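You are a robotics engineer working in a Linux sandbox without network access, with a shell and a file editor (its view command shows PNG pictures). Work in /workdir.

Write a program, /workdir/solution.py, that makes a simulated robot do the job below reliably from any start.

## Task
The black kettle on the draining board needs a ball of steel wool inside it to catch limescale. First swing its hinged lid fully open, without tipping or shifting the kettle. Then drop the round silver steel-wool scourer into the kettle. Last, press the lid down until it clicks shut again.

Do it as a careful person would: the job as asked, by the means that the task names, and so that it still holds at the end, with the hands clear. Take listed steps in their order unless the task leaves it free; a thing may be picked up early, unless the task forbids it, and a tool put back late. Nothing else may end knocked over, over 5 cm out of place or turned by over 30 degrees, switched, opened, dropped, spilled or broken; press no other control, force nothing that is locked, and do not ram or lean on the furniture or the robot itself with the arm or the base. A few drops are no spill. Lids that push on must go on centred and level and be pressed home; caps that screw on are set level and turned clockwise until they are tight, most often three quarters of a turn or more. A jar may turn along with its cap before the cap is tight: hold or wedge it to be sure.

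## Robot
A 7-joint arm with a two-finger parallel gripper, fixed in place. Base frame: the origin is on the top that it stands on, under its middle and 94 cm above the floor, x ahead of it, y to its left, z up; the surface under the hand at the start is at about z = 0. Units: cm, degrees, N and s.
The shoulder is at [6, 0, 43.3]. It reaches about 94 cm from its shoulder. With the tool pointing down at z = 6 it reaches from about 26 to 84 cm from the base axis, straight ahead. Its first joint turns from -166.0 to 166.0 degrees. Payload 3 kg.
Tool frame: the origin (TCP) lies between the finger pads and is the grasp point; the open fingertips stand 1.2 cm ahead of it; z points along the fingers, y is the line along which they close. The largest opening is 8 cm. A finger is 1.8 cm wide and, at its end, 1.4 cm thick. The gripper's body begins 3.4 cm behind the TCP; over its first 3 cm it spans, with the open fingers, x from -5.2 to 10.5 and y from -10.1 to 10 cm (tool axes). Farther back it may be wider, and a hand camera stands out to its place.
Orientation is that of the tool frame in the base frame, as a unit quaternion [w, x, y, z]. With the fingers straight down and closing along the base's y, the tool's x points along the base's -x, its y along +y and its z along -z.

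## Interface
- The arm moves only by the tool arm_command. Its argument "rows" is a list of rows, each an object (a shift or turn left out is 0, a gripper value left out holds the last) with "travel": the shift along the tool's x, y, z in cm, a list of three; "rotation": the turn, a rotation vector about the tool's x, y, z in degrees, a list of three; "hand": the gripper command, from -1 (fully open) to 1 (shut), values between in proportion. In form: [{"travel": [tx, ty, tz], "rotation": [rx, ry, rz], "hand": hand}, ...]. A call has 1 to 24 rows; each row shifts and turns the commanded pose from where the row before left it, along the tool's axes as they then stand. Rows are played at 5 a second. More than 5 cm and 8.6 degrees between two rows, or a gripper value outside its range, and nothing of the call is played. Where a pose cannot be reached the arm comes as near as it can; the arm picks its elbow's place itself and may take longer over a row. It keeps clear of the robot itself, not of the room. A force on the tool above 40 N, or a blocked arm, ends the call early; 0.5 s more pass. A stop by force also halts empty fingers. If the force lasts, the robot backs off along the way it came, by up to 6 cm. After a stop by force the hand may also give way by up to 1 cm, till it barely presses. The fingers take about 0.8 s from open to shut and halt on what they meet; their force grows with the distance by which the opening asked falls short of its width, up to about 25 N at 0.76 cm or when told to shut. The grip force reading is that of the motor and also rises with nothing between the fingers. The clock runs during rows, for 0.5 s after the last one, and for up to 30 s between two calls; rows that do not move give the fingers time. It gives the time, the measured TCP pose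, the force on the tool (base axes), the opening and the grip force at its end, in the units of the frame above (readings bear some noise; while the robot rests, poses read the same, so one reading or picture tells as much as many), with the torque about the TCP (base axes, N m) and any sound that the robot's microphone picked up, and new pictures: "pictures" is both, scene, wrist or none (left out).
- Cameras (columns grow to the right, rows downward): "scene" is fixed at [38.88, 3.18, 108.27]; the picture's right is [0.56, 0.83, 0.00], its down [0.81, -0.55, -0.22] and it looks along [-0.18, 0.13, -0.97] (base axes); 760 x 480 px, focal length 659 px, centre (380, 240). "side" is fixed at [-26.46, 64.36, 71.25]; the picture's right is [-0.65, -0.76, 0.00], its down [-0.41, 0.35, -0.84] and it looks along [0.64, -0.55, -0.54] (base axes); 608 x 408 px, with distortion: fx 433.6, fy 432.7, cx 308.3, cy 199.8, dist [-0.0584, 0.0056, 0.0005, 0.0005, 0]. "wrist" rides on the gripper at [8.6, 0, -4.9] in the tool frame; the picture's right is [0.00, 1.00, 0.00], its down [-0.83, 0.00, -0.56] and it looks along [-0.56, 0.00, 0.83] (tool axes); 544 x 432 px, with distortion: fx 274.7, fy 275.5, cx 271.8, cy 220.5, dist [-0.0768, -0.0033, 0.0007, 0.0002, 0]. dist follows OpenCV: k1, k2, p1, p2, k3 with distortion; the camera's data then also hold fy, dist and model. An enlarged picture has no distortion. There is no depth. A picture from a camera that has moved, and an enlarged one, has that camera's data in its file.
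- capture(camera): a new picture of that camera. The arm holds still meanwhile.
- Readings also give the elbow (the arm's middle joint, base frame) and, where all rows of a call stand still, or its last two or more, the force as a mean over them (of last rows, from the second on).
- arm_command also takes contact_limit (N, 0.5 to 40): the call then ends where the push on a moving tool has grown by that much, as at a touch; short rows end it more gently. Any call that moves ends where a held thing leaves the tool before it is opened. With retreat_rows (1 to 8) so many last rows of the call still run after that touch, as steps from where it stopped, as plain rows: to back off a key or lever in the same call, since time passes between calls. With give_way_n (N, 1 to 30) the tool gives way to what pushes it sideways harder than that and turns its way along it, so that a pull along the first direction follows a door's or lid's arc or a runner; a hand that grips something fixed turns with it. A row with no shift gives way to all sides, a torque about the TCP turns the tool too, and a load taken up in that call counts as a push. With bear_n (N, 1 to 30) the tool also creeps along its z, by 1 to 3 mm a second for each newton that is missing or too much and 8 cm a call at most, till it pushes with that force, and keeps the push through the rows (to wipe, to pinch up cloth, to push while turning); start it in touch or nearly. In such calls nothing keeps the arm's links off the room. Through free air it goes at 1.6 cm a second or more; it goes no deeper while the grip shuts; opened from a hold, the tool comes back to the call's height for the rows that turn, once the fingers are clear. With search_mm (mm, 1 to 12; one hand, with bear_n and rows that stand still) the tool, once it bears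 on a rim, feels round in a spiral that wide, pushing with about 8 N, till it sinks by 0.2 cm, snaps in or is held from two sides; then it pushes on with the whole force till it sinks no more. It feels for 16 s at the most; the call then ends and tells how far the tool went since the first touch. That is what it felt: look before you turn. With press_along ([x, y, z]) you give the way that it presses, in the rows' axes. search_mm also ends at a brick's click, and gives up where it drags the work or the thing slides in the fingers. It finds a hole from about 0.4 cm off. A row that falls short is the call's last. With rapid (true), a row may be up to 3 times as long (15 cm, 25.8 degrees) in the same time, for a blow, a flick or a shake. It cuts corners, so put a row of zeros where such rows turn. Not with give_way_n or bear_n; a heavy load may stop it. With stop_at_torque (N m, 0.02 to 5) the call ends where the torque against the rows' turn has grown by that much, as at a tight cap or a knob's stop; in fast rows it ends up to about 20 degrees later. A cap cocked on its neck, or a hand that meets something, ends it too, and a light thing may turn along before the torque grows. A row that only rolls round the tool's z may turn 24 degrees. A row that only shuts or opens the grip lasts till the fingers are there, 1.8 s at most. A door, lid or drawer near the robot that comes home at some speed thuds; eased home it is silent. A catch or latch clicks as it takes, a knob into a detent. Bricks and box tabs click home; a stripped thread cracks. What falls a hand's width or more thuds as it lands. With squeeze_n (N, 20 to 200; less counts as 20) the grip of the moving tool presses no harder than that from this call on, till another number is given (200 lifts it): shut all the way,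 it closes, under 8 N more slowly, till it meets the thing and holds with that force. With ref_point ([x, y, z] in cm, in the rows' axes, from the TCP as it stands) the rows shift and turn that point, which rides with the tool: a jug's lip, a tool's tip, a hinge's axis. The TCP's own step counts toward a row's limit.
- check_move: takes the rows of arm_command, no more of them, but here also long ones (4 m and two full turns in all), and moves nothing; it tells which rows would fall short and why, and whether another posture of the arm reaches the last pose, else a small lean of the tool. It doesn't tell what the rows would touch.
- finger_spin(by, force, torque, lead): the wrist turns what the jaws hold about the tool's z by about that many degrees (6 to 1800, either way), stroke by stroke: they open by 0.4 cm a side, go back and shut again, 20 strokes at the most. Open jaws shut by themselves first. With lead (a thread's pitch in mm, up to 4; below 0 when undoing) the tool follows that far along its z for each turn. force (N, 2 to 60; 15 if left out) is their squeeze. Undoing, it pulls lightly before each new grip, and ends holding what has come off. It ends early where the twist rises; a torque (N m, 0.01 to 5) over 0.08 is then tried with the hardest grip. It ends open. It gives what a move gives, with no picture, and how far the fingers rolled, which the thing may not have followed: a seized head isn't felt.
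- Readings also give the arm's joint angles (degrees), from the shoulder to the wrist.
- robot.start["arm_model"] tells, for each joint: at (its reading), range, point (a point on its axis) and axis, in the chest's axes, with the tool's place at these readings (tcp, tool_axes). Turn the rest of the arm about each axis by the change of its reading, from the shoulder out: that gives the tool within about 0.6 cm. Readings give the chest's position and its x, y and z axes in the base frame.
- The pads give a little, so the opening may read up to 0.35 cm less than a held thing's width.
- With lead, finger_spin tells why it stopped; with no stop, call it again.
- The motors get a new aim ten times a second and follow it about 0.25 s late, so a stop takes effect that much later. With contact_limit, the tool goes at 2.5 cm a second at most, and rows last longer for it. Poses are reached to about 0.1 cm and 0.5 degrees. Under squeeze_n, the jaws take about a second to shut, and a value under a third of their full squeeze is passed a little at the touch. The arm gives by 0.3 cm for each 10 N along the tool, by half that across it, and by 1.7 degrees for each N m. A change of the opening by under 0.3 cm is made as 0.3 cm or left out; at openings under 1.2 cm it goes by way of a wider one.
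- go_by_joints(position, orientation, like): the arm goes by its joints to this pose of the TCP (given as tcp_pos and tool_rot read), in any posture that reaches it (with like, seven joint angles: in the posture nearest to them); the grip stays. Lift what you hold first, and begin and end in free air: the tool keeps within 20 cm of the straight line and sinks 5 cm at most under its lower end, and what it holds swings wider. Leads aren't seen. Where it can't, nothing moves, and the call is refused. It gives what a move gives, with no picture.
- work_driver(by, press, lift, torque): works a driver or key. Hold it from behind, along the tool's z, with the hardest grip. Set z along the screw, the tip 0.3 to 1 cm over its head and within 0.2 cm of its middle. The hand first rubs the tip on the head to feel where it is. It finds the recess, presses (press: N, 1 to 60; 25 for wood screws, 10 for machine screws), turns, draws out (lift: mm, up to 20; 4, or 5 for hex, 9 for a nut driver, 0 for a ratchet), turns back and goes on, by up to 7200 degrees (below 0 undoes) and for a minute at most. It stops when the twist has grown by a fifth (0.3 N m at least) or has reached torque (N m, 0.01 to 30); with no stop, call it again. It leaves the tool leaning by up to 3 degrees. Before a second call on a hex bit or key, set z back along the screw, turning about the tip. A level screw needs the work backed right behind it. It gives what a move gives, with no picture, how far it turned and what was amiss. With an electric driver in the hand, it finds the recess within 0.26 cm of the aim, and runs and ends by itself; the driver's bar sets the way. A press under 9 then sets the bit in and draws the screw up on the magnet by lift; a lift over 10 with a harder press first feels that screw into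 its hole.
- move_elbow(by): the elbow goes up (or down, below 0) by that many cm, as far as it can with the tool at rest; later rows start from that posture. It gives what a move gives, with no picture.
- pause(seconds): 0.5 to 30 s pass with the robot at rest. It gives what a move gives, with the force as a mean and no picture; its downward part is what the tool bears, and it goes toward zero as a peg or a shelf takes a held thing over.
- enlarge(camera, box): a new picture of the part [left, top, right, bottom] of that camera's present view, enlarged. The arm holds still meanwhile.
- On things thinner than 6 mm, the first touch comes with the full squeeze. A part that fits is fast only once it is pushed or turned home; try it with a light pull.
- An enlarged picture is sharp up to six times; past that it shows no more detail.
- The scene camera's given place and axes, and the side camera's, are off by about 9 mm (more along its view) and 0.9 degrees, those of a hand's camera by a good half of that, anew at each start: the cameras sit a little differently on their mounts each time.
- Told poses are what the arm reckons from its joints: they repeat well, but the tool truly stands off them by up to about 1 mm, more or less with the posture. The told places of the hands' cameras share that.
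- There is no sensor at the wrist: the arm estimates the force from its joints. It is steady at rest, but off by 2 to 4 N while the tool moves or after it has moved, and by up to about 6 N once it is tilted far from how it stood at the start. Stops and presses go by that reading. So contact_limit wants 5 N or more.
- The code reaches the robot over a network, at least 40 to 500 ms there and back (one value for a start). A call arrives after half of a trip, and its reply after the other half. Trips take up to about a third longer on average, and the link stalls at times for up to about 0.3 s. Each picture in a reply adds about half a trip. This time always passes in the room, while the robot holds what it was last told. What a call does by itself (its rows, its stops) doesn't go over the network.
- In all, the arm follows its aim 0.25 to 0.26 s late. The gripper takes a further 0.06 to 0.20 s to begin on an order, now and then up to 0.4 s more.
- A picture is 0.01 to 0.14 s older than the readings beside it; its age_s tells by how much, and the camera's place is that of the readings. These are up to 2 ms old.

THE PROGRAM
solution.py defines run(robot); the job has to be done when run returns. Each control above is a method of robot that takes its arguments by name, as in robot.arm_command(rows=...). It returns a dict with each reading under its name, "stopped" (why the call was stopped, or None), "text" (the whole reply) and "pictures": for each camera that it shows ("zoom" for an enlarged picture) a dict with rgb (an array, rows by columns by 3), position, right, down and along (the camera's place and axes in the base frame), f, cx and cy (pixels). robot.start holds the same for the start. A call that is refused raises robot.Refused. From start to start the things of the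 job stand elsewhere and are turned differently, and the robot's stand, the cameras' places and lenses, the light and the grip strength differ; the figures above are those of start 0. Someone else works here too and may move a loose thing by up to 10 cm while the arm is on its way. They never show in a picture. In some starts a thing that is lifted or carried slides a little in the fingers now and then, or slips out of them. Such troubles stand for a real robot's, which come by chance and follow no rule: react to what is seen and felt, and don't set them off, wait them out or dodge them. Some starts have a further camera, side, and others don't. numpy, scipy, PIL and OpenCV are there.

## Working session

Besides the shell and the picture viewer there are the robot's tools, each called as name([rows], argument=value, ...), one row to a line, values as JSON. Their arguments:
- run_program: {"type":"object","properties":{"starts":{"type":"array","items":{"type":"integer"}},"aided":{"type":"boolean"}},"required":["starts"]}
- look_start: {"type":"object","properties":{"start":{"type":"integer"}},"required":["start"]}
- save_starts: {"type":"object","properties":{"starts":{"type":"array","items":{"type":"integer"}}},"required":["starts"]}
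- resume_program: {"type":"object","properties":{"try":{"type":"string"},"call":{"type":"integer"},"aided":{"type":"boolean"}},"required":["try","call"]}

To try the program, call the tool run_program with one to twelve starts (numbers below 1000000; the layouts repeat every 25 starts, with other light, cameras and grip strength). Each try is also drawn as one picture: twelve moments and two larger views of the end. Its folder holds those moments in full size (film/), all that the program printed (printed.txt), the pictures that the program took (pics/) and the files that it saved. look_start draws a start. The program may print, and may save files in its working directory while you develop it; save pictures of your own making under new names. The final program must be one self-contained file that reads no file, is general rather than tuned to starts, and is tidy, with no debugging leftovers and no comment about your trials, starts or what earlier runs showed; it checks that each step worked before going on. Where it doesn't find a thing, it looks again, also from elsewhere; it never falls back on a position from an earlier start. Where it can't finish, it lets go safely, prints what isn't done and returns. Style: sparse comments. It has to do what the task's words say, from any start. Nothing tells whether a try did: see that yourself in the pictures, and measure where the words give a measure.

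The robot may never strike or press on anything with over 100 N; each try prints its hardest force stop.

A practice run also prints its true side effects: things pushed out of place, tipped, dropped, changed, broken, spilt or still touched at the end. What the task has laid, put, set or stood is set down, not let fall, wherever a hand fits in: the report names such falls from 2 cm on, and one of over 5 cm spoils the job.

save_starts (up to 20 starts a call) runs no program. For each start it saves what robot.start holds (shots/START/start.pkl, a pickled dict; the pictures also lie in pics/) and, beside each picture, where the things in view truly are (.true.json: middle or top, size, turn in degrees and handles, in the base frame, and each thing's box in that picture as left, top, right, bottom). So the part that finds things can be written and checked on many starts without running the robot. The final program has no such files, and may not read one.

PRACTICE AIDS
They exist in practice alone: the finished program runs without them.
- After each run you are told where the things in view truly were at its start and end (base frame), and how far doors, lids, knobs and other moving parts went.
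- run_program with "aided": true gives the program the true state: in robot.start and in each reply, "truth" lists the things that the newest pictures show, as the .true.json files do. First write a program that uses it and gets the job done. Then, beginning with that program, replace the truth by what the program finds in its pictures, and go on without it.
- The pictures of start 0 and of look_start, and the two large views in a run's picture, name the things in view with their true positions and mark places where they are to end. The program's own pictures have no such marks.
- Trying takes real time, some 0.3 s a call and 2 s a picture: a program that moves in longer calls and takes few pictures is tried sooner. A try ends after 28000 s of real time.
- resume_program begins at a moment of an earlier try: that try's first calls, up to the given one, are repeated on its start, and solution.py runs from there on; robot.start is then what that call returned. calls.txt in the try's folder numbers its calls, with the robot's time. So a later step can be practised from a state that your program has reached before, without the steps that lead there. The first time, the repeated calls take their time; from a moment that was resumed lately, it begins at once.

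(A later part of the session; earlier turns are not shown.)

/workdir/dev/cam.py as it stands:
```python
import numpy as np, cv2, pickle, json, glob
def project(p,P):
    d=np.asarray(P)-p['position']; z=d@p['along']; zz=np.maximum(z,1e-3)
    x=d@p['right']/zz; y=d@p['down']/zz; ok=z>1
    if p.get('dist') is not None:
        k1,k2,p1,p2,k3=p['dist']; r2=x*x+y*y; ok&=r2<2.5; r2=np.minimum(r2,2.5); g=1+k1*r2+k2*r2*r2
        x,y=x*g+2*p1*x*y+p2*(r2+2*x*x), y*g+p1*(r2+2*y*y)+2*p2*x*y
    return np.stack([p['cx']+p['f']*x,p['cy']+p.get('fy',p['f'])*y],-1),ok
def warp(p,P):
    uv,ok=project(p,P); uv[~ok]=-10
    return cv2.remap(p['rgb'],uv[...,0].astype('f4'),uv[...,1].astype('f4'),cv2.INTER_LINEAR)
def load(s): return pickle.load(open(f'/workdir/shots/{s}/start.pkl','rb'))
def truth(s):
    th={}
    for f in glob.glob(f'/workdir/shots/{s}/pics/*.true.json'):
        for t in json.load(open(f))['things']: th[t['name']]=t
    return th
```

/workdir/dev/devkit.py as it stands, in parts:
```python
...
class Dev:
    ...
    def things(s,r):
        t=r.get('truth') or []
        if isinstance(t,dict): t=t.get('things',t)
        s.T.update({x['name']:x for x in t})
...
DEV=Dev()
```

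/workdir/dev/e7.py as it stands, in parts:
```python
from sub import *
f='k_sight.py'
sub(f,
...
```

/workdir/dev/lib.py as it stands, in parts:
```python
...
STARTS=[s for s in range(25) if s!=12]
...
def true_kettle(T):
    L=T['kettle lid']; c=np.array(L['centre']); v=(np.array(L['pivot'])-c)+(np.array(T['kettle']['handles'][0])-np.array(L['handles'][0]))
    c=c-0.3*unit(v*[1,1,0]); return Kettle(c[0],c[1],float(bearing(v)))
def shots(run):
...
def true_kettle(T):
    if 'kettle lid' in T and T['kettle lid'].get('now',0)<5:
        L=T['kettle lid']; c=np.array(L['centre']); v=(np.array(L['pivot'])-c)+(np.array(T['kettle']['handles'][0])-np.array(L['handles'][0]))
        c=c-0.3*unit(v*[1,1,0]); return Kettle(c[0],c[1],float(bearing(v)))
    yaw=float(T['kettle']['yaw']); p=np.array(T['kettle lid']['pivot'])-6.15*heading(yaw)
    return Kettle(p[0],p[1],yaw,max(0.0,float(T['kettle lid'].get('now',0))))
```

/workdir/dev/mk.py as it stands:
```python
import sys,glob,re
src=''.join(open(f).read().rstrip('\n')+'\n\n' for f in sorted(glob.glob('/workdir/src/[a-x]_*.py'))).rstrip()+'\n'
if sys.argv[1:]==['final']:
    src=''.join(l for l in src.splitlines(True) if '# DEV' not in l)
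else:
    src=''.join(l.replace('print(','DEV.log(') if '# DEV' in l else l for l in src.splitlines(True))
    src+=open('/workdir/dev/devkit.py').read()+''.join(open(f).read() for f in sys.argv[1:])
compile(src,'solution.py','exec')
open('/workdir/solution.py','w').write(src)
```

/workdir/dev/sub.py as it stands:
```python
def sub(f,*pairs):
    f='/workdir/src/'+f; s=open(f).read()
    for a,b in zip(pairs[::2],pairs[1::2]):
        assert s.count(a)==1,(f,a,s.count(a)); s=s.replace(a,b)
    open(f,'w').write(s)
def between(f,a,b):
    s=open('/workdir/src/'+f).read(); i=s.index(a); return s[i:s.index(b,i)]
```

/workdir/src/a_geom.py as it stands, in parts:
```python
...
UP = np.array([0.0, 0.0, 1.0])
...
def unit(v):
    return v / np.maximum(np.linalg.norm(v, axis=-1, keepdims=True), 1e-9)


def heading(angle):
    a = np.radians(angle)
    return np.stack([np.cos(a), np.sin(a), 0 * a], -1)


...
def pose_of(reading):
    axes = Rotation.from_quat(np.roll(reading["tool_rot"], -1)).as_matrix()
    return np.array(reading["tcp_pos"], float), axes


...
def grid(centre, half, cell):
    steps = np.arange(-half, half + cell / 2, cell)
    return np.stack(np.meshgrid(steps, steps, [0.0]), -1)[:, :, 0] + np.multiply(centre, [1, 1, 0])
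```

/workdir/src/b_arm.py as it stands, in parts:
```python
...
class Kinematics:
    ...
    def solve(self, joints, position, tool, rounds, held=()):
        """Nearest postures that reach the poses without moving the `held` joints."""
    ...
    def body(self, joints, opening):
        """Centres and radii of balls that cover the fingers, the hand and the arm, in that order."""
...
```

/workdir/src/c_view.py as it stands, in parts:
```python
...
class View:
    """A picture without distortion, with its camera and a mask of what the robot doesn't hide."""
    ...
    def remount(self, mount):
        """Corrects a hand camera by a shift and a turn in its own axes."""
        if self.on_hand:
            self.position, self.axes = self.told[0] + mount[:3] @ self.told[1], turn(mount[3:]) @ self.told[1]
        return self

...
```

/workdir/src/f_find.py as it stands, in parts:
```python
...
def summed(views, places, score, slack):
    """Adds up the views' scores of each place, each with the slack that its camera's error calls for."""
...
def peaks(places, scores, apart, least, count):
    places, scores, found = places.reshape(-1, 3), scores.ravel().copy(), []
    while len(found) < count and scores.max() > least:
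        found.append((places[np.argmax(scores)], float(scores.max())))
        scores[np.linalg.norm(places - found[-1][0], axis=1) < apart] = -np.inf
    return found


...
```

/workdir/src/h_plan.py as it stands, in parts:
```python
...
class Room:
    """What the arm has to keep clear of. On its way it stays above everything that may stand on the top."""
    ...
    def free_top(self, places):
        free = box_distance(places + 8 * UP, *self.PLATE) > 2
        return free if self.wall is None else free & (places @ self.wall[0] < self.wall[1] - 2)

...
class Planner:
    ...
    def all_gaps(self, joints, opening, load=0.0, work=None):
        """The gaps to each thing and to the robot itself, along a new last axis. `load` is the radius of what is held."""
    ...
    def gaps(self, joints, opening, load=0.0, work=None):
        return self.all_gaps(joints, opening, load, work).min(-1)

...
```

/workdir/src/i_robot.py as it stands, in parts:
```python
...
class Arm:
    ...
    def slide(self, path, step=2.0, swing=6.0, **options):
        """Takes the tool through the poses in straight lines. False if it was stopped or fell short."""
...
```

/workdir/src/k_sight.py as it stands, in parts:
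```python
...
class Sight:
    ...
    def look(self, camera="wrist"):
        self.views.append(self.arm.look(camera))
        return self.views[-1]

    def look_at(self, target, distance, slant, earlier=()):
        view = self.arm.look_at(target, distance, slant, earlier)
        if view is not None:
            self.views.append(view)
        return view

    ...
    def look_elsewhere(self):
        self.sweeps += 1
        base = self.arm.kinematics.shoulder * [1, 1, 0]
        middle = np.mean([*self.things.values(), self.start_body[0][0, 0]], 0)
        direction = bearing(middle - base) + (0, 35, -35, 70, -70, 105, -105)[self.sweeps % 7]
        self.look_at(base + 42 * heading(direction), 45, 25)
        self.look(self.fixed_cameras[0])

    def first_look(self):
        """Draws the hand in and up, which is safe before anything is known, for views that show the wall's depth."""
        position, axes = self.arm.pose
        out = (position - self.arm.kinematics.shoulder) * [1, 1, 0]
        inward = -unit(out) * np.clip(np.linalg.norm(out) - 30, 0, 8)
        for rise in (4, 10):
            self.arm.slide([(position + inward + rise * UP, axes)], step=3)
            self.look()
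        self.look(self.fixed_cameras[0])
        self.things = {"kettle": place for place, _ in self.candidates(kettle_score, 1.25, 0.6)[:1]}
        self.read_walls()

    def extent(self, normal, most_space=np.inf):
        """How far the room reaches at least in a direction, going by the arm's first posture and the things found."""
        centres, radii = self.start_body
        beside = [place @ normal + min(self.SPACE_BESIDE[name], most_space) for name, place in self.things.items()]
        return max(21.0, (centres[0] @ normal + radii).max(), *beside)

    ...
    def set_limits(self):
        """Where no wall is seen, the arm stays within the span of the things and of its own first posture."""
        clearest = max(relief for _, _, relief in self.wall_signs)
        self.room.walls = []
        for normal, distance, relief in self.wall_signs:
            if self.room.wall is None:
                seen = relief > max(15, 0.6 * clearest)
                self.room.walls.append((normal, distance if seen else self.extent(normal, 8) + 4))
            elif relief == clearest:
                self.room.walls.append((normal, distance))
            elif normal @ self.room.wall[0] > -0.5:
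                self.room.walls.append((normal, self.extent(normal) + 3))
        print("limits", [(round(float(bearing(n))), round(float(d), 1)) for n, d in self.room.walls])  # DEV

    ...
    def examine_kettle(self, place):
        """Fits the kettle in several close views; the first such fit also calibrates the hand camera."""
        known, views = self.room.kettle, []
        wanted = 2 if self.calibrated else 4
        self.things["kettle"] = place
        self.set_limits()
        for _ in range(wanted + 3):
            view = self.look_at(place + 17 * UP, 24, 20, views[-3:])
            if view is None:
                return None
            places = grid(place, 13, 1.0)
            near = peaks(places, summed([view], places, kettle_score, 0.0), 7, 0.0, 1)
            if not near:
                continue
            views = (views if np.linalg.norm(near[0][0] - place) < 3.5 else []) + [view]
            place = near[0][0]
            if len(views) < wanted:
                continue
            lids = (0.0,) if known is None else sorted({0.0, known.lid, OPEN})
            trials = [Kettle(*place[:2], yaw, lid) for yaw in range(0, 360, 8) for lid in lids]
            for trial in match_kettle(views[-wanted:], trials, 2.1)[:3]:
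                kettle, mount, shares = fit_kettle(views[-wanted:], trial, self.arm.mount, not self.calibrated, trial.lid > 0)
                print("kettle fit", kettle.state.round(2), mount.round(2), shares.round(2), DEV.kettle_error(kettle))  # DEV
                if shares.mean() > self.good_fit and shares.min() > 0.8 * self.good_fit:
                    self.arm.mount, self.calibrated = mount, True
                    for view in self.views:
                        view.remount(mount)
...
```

View /tmp/a.png

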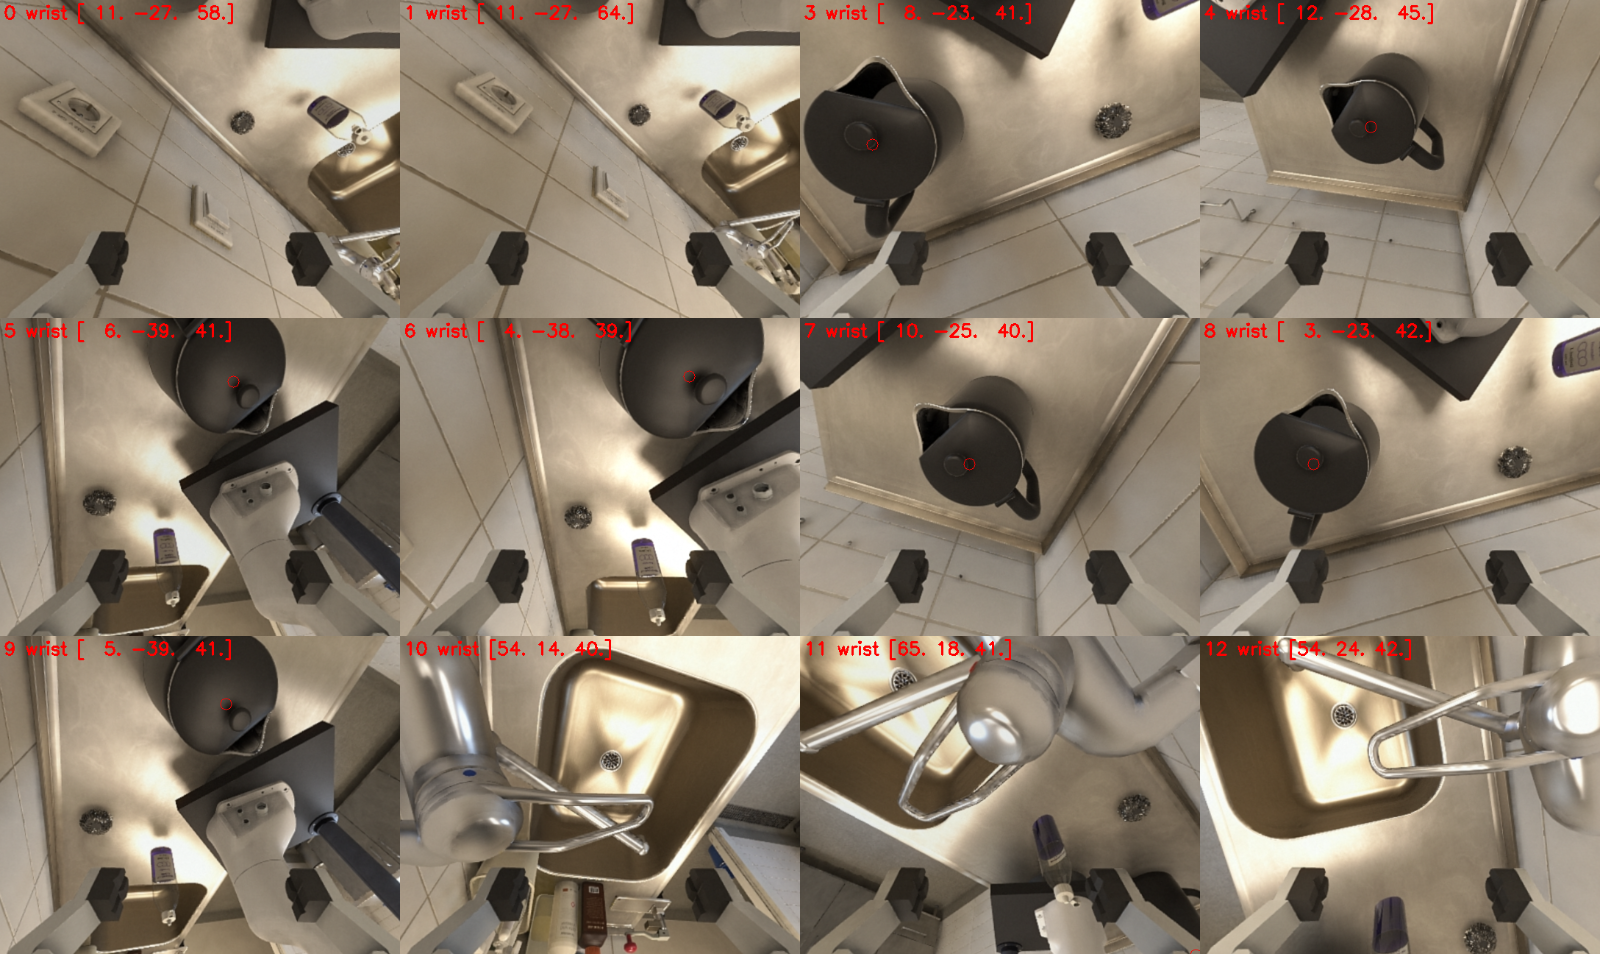

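```bash
cd /workdir/dev; python3 -c "
from lib import *
V=shots('018_start115'); place=np.array([2.,-29,0])
for v in V[3:17]:
    if v.i==10: place=np.array([58.2,21,0])
    v.remount(np.zeros(6)); places=grid(place,13,1.0); near=peaks(places,summed([v],places,kettle_score,0.0),7,-1,3); print(v.i,[(p[:2].round(1).tolist(),round(s,2)) for p,s in near]); 
    if near[0][1]>0: place=near[0][0]
"
cat > t_k1.py <<'EOF'
from lib import *
rows=[]
for f in sorted(glob.glob('/workdir/runs/01[1-9]_*/shots.pkl')):
    run=f.split('/')[-2]
    try: V=shots(run)
    except Exception as e: continue
    T=V[-1].T
    if 'kettle lid' not in T: continue
    k=true_kettle(T); o=[]
    for v in V[3:7]:
        v.remount(np.zeros(6)); places=grid(k.origin,13,1.0); near=peaks(places,summed([v],places,kettle_score,0.0),7,-1,1)
        o.append(f'{np.linalg.norm(near[0][0]-k.origin):.1f}/{near[0][1]:.2f}')
    print(run,*o)
EOF
python3 t_k1.py
```

```text
3 [([2.0, -30.0], 0.36), ([-2.0, -41.0], 0.09), ([-10.0, -33.0], 0.04)]
4 [([2.0, -31.0], 0.46), ([15.0, -22.0], 0.0), ([9.0, -17.0], 0.0)]
5 [([1.0, -30.0], 0.27), ([2.0, -23.0], 0.17), ([4.0, -38.0], 0.08)]
6 [([2.0, -23.0], 0.24), ([1.0, -30.0], 0.2), ([2.0, -39.0], 0.08)]
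7 [([0.0, -31.0], 0.47), ([-6.0, -10.0], 0.08), ([15.0, -21.0], 0.0)]
8 [([1.0, -31.0], 0.53), ([6.0, -37.0], 0.13), ([-1.0, -41.0], 0.04)]
9 [([1.0, -30.0], 0.25), ([2.0, -23.0], 0.17), ([3.0, -38.0], 0.07)]
10 [([56.2, 20.0], 0.11), ([46.2, 27.0], 0.06), ([45.2, 8.0], 0.0)]
11 [([60.2, 30.0], 0.03), ([67.2, 19.0], 0.03), ([69.2, 7.0], 0.0)]
12 [([55.2, 22.0], 0.02), ([71.2, 36.0], 0.0), ([72.2, 43.0], 0.0)]
13 [([48.2, 26.0], 0.06), ([62.2, 18.0], 0.04), ([57.2, 9.0], 0.0)]
14 [([51.2, 30.0], 0.2), ([44.2, 36.0], 0.14), ([61.2, 29.0], 0.0)]
15 [([59.2, 42.0], 0.04), ([56.2, 20.0], 0.01), ([63.2, 17.0], 0.0)]
16 [([50.2, 46.0], 0.06), ([46.2, 55.0], 0.0), ([69.2, 44.0], -0.03)]
011_start0 0.0/0.43 0.0/0.51 1.0/0.38 1.0/0.42
011_start3 1.0/0.53 1.4/0.39 1.0/0.43 0.0/0.47
011_start6 1.0/0.53 1.0/0.45 1.4/0.41 1.0/0.44
011_start9 0.0/0.38 1.0/0.14 1.0/0.29 1.0/0.52
012_start105 0.0/0.52 1.0/0.45 1.4/0.49 1.0/0.38
012_start109 1.4/0.39 1.0/0.49 1.0/0.27 1.0/0.39
012_start113 0.0/0.46 0.0/0.34 0.0/0.36 0.0/0.54
012_start119 1.0/0.34 2.0/0.38 3.2/0.19 2.2/0.41
012_start121 1.0/0.41 0.0/0.39 1.0/0.24 1.0/0.31
012_start122 1.0/0.46 0.0/0.50 0.0/0.48 0.0/0.32
013_start109 1.4/0.38 1.4/0.20 1.0/0.51 1.0/0.54
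013_start110 1.4/0.53 1.0/0.47 1.0/0.48 1.0/0.45
013_start114 0.0/0.54 1.0/0.25 1.0/0.47 1.0/0.39
013_start117 1.0/0.45 1.0/0.48 1.0/0.43 0.0/0.42
013_start122 1.0/0.46 0.0/0.50 0.0/0.49 0.0/0.36
013_start124 0.0/0.21 1.0/0.48 1.0/0.27 1.0/0.30
015_start101 1.4/0.46 0.0/0.46 1.0/0.42 1.0/0.32
015_start104 2.0/0.35 1.0/0.47 1.4/0.45 1.0/0.57
015_start109 1.0/0.42 2.0/0.19 0.0/0.51 1.0/0.54
015_start124 0.0/0.21 1.0/0.48 1.0/0.26 0.0/0.32
018_start102 1.0/0.53 1.0/0.58 1.0/0.50 1.0/0.41
018_start107 1.4/0.55 1.0/0.47 0.0/0.38 0.0/0.28
018_start108 1.4/0.47 1.0/0.43 1.4/0.37 2.2/0.33
018_start111 0.0/0.57 1.0/0.52 0.0/0.58 0.0/0.45
018_start115 1.4/0.37 1.0/0.45 1.4/0.27 8.2/0.19
018_start116 0.0/0.48 1.0/0.35 1.0/0.33 1.0/0.42
018_start118 1.0/0.47 0.0/0.34 1.4/0.43 2.0/0.52
018_start120 1.0/0.45 0.0/0.54 1.0/0.43 1.0/0.36
018_start123 1.4/0.39 0.0/0.53 1.4/0.41 1.0/0.42
```

```bash
cd /workdir/dev; cat > e9.py <<'EOF'
from sub import *
f='k_sight.py'
sub(f, between(f,'    def first_look(','        self.look(self.fixed_cameras[0])\n        self.things'), '''    def first_look(self):
        """Draws the hand in and up, within the space that the arm already takes, for views that show the wall's depth."""
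        arm, (position, axes) = self.arm, self.arm.pose
        out = (position - arm.kinematics.shoulder) * [1, 1, 0]
        self.room.walls = [(normal, self.extent(normal) + 2) for normal in heading(np.arange(0, 360, 15))]
        for rise in (4, 10):
            goals = position + rise * UP - np.outer(np.clip(np.linalg.norm(out) - 30, 0, [8, 6, 4, 2, 0]), unit(out))
            postures = arm.kinematics.solve(np.tile(arm.joints, (len(goals), 1)), goals, axes, 5)
            for goal in goals[arm.planner.gaps(postures, arm.opening) > 0][:1]:
                arm.slide([(goal, axes)], step=3)
                self.look()
''',
'self.extent(normal, 8) + 4','self.extent(normal, 9) + 3',
between(f,'        self.things["kettle"] = place\n','            lids = (0.0,)'), '''        for _ in range(wanted + 4):
            view = self.look_at(place + 17 * UP, 24, 20, views[-3:]) or self.look_at(place + 10 * UP, 48, 45, views[-3:])
            if view is None:
                return None
            views.append(view)
            places = grid(place, 13, 1.0)
            near = peaks(places, summed(views[-3:], places, kettle_score, 0.0) / len(views[-3:]), 7, 0.18, 1)
            print("near", near)  # DEV
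            if near:
                place = self.things["kettle"] = near[0][0]
                self.set_limits()
            elif len(views) > 1:
                return None
            if len(views) < wanted:
                continue
''')
EOF
python3 e9.py
cat > t_k2.py <<'EOF'
from lib import *
class A: pass
for f in sorted(glob.glob('/workdir/runs/01[1-9]_*/shots.pkl')):
    run=f.split('/')[-2]
    try: V=shots(run)
    except Exception as e: continue
    T=V[-1].T
    if 'kettle lid' not in T: continue
    k=true_kettle(T); d=pickle.load(open(f,'rb'))['start']; K=Kinematics(d); c,r=K.body(np.array([d['joint angles']]),8)
    S=[View(p,(c[0],r) if n!='wrist' else (c[0][:8],r[:8]),n=='wrist') for n,p in d['pictures'].items()]
    o=[]
    for W in (S+V[:3],[v for v,n in zip(S,d['pictures']) if n!='side']+V[:3]):
        for v in W: v.remount(np.zeros(6))
        places=grid(K.shoulder,84,1.25); P=peaks(places,np.where(Room().free_top(places),summed(W,places,kettle_score,0.7),-9),7,-1,6)
        t=[s for p,s in P if np.linalg.norm(p-k.origin)<6]; fl=[s for p,s in P if np.linalg.norm(p-k.origin)>=6]
        o.append(f'{max(t+[-1]):.2f}/{max(fl):.2f}')
    # first look
    room=Room(); P=Planner(K,room); room.walls=[(n,max(21,(c[0]@n+r).max())+2) for n in heading(np.arange(0,360,15))]
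    position,axes=pose_of(d); out=(position-K.shoulder)*[1,1,0]; q=np.array(d['joint angles'])
    for rise in (4,10):
        ins=np.clip(np.linalg.norm(out)-30,0,[8,6,4,2,0]); goals=position+rise*UP-np.outer(ins,unit(out)); Q=K.solve(np.tile(q,(5,1)),goals,axes,5); g=P.gaps(Q,8); o.append(ins[g>0][:1].round())
    print(run,list(d['pictures']),*o)
EOF
python3 t_k2.py
```

```text
011_start0 ['scene', 'wrist', 'side'] 2.82/0.27 2.26/0.27 [8.] [8.]
011_start3 ['scene', 'wrist', 'side'] 2.76/0.47 2.44/0.47 [8.] [8.]
011_start6 ['scene', 'wrist', 'side'] 2.53/0.11 1.97/0.11 [4.] [4.]
011_start9 ['scene', 'wrist', 'side'] 2.70/0.59 2.25/0.57 [8.] [8.]
012_start105 ['scene', 'wrist', 'side'] 2.13/0.30 1.77/0.47 [8.] [8.]
012_start109 ['scene', 'wrist', 'side'] 2.31/0.31 1.78/0.31 [1.] [1.]
012_start113 ['scene', 'wrist', 'side'] 2.62/0.09 2.23/0.16 [8.] [8.]
012_start119 ['scene', 'wrist', 'side'] 2.13/0.16 1.72/0.29 [5.] [5.]
012_start121 ['scene', 'wrist', 'side'] 0.98/0.22 0.81/0.31 [8.] [8.]
012_start122 ['scene', 'wrist', 'side'] 2.20/0.27 1.87/0.50 [0.] [0.]
013_start109 ['scene', 'wrist', 'side'] 2.31/0.31 1.78/0.31 [1.] [1.]
013_start110 ['scene', 'wrist', 'side'] 2.21/0.34 1.82/0.34 [0.] [0.]
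013_start114 ['scene', 'wrist', 'side'] 2.70/0.07 2.11/0.28 [8.] [8.]
013_start117 ['scene', 'wrist', 'side'] 2.30/0.55 1.78/0.62 [0.] [0.]
013_start122 ['scene', 'wrist', 'side'] 2.20/0.26 1.87/0.49 [0.] [0.]
013_start124 ['scene', 'wrist', 'side'] 1.42/0.62 0.89/0.44 [2.] [2.]
015_start101 ['scene', 'wrist', 'side'] 2.73/0.12 2.26/0.17 [6.] [6.]
015_start104 ['scene', 'wrist', 'side'] 2.90/0.20 2.33/0.60 [8.] [8.]
015_start109 ['scene', 'wrist', 'side'] 2.31/0.31 1.78/0.31 [1.] [1.]
015_start124 ['scene', 'wrist', 'side'] 1.41/0.62 0.88/0.44 [2.] [2.]
018_start102 ['scene', 'wrist', 'side'] 2.80/0.34 2.37/0.70 [8.] [8.]
018_start107 ['scene', 'wrist', 'side'] 2.94/0.42 2.49/0.42 [6.] [6.]
018_start108 ['scene', 'wrist', 'side'] 2.10/0.07 1.74/0.20 [6.] [6.]
018_start111 ['scene', 'wrist', 'side'] 3.34/0.18 2.83/0.18 [8.] [8.]
018_start115 ['scene', 'wrist', 'side'] 1.37/0.46 0.96/0.46 [0.] [0.]
018_start116 ['scene', 'wrist', 'side'] 2.12/0.32 1.73/0.32 [8.] [8.]
018_start118 ['scene', 'wrist', 'side'] 2.95/0.23 2.48/0.23 [8.] [8.]
018_start120 ['scene', 'wrist', 'side'] 2.96/0.17 2.65/0.17 [] []
018_start123 ['scene', 'wrist', 'side'] 2.73/0.11 2.58/0.19 [] []
```

```bash
cd /workdir/dev; cat > t_k3.py <<'EOF'
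from lib import *
D=[(s,load(s)) for s in STARTS]+[(f.split('/')[-2],pickle.load(open(f,'rb'))['start']) for f in sorted(glob.glob('/workdir/runs/018_*/shots.pkl'))]
for s,d in D:
    K=Kinematics(d); c,r=K.body(np.array([d['joint angles']]),8); o=[]
    room=Room(); P=Planner(K,room); room.walls=[(n,max(21,(c[0]@n+r).max())+2) for n in heading(np.arange(0,360,15))]
    position,axes=pose_of(d); out=(position-K.shoulder)*[1,1,0]; q=np.array(d['joint angles'])
    for rise in (4,10):
        ins=np.clip(np.linalg.norm(out)-30,0,[8,6,4,2,0]); goals=position+rise*UP-np.outer(ins,unit(out)); Q=K.solve(np.tile(q,(5,1)),goals,axes,5); g=P.all_gaps(Q,8); o+=[g.min(1).round(1),g.argmin(1)]
    if min(o[0][0],o[2][0])<0: print(s,round(np.linalg.norm(out)),position[2],q.round(),P.gaps(q[None],8).round(1),*o)
EOF
python3 t_k3.py
```

```text
1 49 51.24 [ 54. -17.  42. 120.  12.  73.  91.] [1.5] [-0.9 -0.2  1.   2.2  1.5] [ 1  1  1  4 11] [-0.8 -0.1  1.   2.2  1.5] [ 1  1  1  4 11]
2 39 41.38 [ 45. -27.   2. 148.   1.  58.  46.] [0.9] [-0.   1.5  2.3  1.9  1.4] [18 18 24 24 24] [-0.2  1.1  2.5  2.   1.5] [18 18 24 24  9]
8 39 51.17 [ 75. -30.   2. 136.   1.  74.  76.] [1.5] [-2.7 -1.4 -0.1  1.3  1.5] [20 20 20 21  3] [-2.  -0.8  0.5  1.8  1.5] [20 20 20 21  3]
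10 29 46.8 [-36. -51.  -4. 156.  -3.  75. -38.] [-1.3] [-1.3 -1.3 -1.3 -1.3 -1.3] [1 1 1 1 1] [-0.9 -0.9 -0.9 -0.9 -0.9] [1 1 1 1 1]
15 29 46.04 [-33. -51.  -4. 157.  -3.  74. -34.] [-1.2] [-1.2 -1.2 -1.2 -1.2 -1.2] [1 1 1 1 1] [-0.8 -0.8 -0.8 -0.8 -0.8] [1 1 1 1 1]
17 41 43.37 [ 66. -28.  34. 142.  17.  63.  89.] [-0.1] [-2.7 -1.2  0.1 -0.2 -0.3] [20 20  1  1  1] [-2.6 -1.3  0.  -0.1 -0.3] [20 20  1  1  1]
21 34 49.46 [-94. -40.  -3. 146.  -2.  74. -96.] [1.5] [-1.4 -1.4 -1.4 -0.   1.5] [5 5 5 5 5] [-0.7 -0.7 -0.7  0.6  1.5] [ 5  5  5  5 25]
22 33 42.16 [-90. -39.  -2. 156.  -1.  63. -90.] [1.] [-1.6 -1.6 -1.6 -0.7  0.9] [5 5 5 5 5] [-1.7 -1.7 -1.7 -0.8  0.6] [5 5 5 5 5]
24 32 45.24 [-80. -43.  -2. 154.  -1.  69. -81.] [1.4] [-0.6 -0.6 -0.6 -0.4  1.2] [6 6 6 6 6] [-0.3 -0.3 -0.3 -0.1  1.3] [6 6 6 6 6]
018_start107 45 49.92 [ 70. -21. -16. 130.  -6.  71.  57.] [1.5] [-0.5  0.6  1.7  2.3  1.5] [22 22 23 10 25] [-0.1  1.   1.9  2.3  1.5] [22 22 23 10 25]
018_start120 51 50.79 [100.  -9.  15. 117.   2.  72. 114.] [-0.7] [-2.5 -1.4 -2.  -1.7 -0.8] [1 1 1 1 1] [-2.6 -1.3 -1.8 -1.7 -0.9] [1 1 1 1 1]
018_start123 42 46.03 [ 58. -30.  38. 138.  20.  68.  84.] [-0.2] [-2.1 -0.8 -0.6 -0.7 -0.3] [19 19  1  1  1] [-1.8 -0.5 -0.3 -0.6 -0.3] [19 19  1  1  1]
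```

```bash
cd /workdir/dev; cat > e10.py <<'EOF'
from sub import *
f='k_sight.py'
sub(f,'''        for rise in (4, 10):
''','''        least = np.minimum(arm.planner.all_gaps(arm.joints, arm.opening) - 0.5, 0)
        for rise in (4, 10):
''','goals[arm.planner.gaps(postures, arm.opening) > 0][:1]','goals[(arm.planner.all_gaps(postures, arm.opening) > least).all(1)][:1]')
EOF
python3 e10.py; python3 mk.py; sed -n '/def first_look/,/def find_scourer/p' ../src/k_sight.py
```

```text
    def first_look(self):
        """Draws the hand in and up, within the space that the arm already takes, for views that show the wall's depth."""
        arm, (position, axes) = self.arm, self.arm.pose
        out = (position - arm.kinematics.shoulder) * [1, 1, 0]
        self.room.walls = [(normal, self.extent(normal) + 2) for normal in heading(np.arange(0, 360, 15))]
        least = np.minimum(arm.planner.all_gaps(arm.joints, arm.opening) - 0.5, 0)
        for rise in (4, 10):
            goals = position + rise * UP - np.outer(np.clip(np.linalg.norm(out) - 30, 0, [8, 6, 4, 2, 0]), unit(out))
            postures = arm.kinematics.solve(np.tile(arm.joints, (len(goals), 1)), goals, axes, 5)
            for goal in goals[(arm.planner.all_gaps(postures, arm.opening) > least).all(1)][:1]:
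                arm.slide([(goal, axes)], step=3)
                self.look()
        self.look(self.fixed_cameras[0])
        self.things = {"kettle": place for place, _ in self.candidates(kettle_score, 1.25, 0.6)[:1]}
        self.read_walls()

    def extent(self, normal, most_space=np.inf):
        """How far the room reaches at least in a direction, going by the arm's first posture and the things found."""
        centres, radii = self.start_body
        beside = [place @ normal + min(self.SPACE_BESIDE[name], most_space) for name, place in self.things.items()]
        return max(21.0, (centres[0] @ normal + radii).max(), *beside)

    def read_walls(self):
        views = [view for view in self.views if view.on_hand][-10:]
        normals = heading(room_yaw(views) + np.arange(0, 360, 90))
        self.wall_signs = [(normal, *find_wall(views, normal, self.extent(normal, 8))) for normal in normals]
        print("walls", [(round(float(bearing(n)), 1), round(d, 1), round(r)) for n, d, r in self.wall_signs])  # DEV
        normal, distance, relief = max(self.wall_signs, key=lambda sign: sign[2])
        if self.calibrated and relief > 100:
            self.room.wall = normal, distance
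        self.set_limits()

    def set_limits(self):
        """Where no wall is seen, the arm stays within the span of the things and of its own first posture."""
        clearest = max(relief for _, _, relief in self.wall_signs)
        self.room.walls = []
        for normal, distance, relief in self.wall_signs:
            if self.room.wall is None:
                seen = relief > max(15, 0.6 * clearest)
                self.room.walls.append((normal, distance if seen else self.extent(normal, 9) + 3))
            elif relief == clearest:
                self.room.walls.append((normal, distance))
            elif normal @ self.room.wall[0] > -0.5:
                self.room.walls.append((normal, self.extent(normal) + 3))
        print("limits", [(round(float(bearing(n))), round(float(d), 1)) for n, d in self.room.walls])  # DEV

    def candidates(self, score, cell, least, centre=None, half=84, clear_of_kettle=False):
        places = grid(self.arm.kinematics.shoulder if centre is None else centre, half, cell)
        views, allowed = self.views[-12:], self.room.free_top(places)
        if clear_of_kettle:
            views = [view.without(*self.room.kettle.cover()) for view in views]
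            allowed &= self.room.kettle.distance(places + 2 * UP) > 1.5
        return peaks(places, np.where(allowed, summed(views, places, score, 0.7), -np.inf), 7, least, 8)

    def search(self, name, candidates, examine):
        """Examines the likeliest places, and looks round when none is left."""
        dismissed = []
        for attempt in range(10):
            places = [place for place, _ in candidates()
                      if sum(np.linalg.norm(place - other) < 5 for other in dismissed) <= attempt // 6]
            print("search", name, [p.round(1) for p in places[:3]])  # DEV
            if places:
                found = examine(places[0])
                if found is not None:
                    return found
                dismissed.append(places[0])
            if not places or attempt % 2:
                self.look_elsewhere()
        raise Failure(f"the {name} was not found")

    def find_kettle(self):
        kettle = self.search("kettle", lambda: self.candidates(kettle_score, 1.25, 0.15), self.examine_kettle)
        if self.room.wall is None:
            self.read_walls()
        for _ in range(2):
            if self.room.wall is None:
                normal = max(self.wall_signs, key=lambda sign: sign[2])[0]
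                self.look_at(kettle.origin + 12 * normal + 8 * UP, 35, 45, self.views[-3:])
                self.read_walls()

    def examine_kettle(self, place):
        """Fits the kettle in several close views; the first such fit also calibrates the hand camera."""
        known, views = self.room.kettle, []
        wanted = 2 if self.calibrated else 4
        for _ in range(wanted + 4):
            view = self.look_at(place + 17 * UP, 24, 20, views[-3:]) or self.look_at(place + 10 * UP, 48, 45, views[-3:])
            if view is None:
                return None
            views.append(view)
            places = grid(place, 13, 1.0)
            near = peaks(places, summed(views[-3:], places, kettle_score, 0.0) / len(views[-3:]), 7, 0.18, 1)
            print("near", near)  # DEV
            if near:
                place = self.things["kettle"] = near[0][0]
                self.set_limits()
            elif len(views) > 1:
                return None
            if len(views) < wanted:
                continue
            lids = (0.0,) if known is None else sorted({0.0, known.lid, OPEN})
            trials = [Kettle(*place[:2], yaw, lid) for yaw in range(0, 360, 8) for lid in lids]
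            for trial in match_kettle(views[-wanted:], trials, 2.1)[:3]:
                kettle, mount, shares = fit_kettle(views[-wanted:], trial, self.arm.mount, not self.calibrated, trial.lid > 0)
                print("kettle fit", kettle.state.round(2), mount.round(2), shares.round(2), DEV.kettle_error(kettle))  # DEV
                if shares.mean() > self.good_fit and shares.min() > 0.8 * self.good_fit:
                    self.arm.mount, self.calibrated = mount, True
                    for view in self.views:
                        view.remount(mount)
                    self.room.kettle, self.things["kettle"] = kettle.with_lid(kettle.lid), kettle.origin
                    self.set_limits()
                    return kettle
            self.good_fit = max(self.good_fit - 0.03, 0.45)
        return None

    def kettle_in_place(self, view=None):
        """Whether the hand camera shows the kettle and its lid about as they are believed to be; refines its place."""
        known = self.room.kettle
        kettle, _, shares = fit_kettle([view or self.look()], known, self.arm.mount, False, known.lid > AJAR, (5, 3, 2.5))
        print("in place", (kettle.state - known.state).round(2), shares.round(2), DEV.kettle_error(kettle))  # DEV
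        if shares[0] < 0.75 * self.good_fit or (abs(kettle.state - known.state) > [0.5, 0.5, 4, 3]).any():
            return False
        self.room.kettle = kettle.with_lid(known.lid)
        return True

    def find_scourer(self):
```

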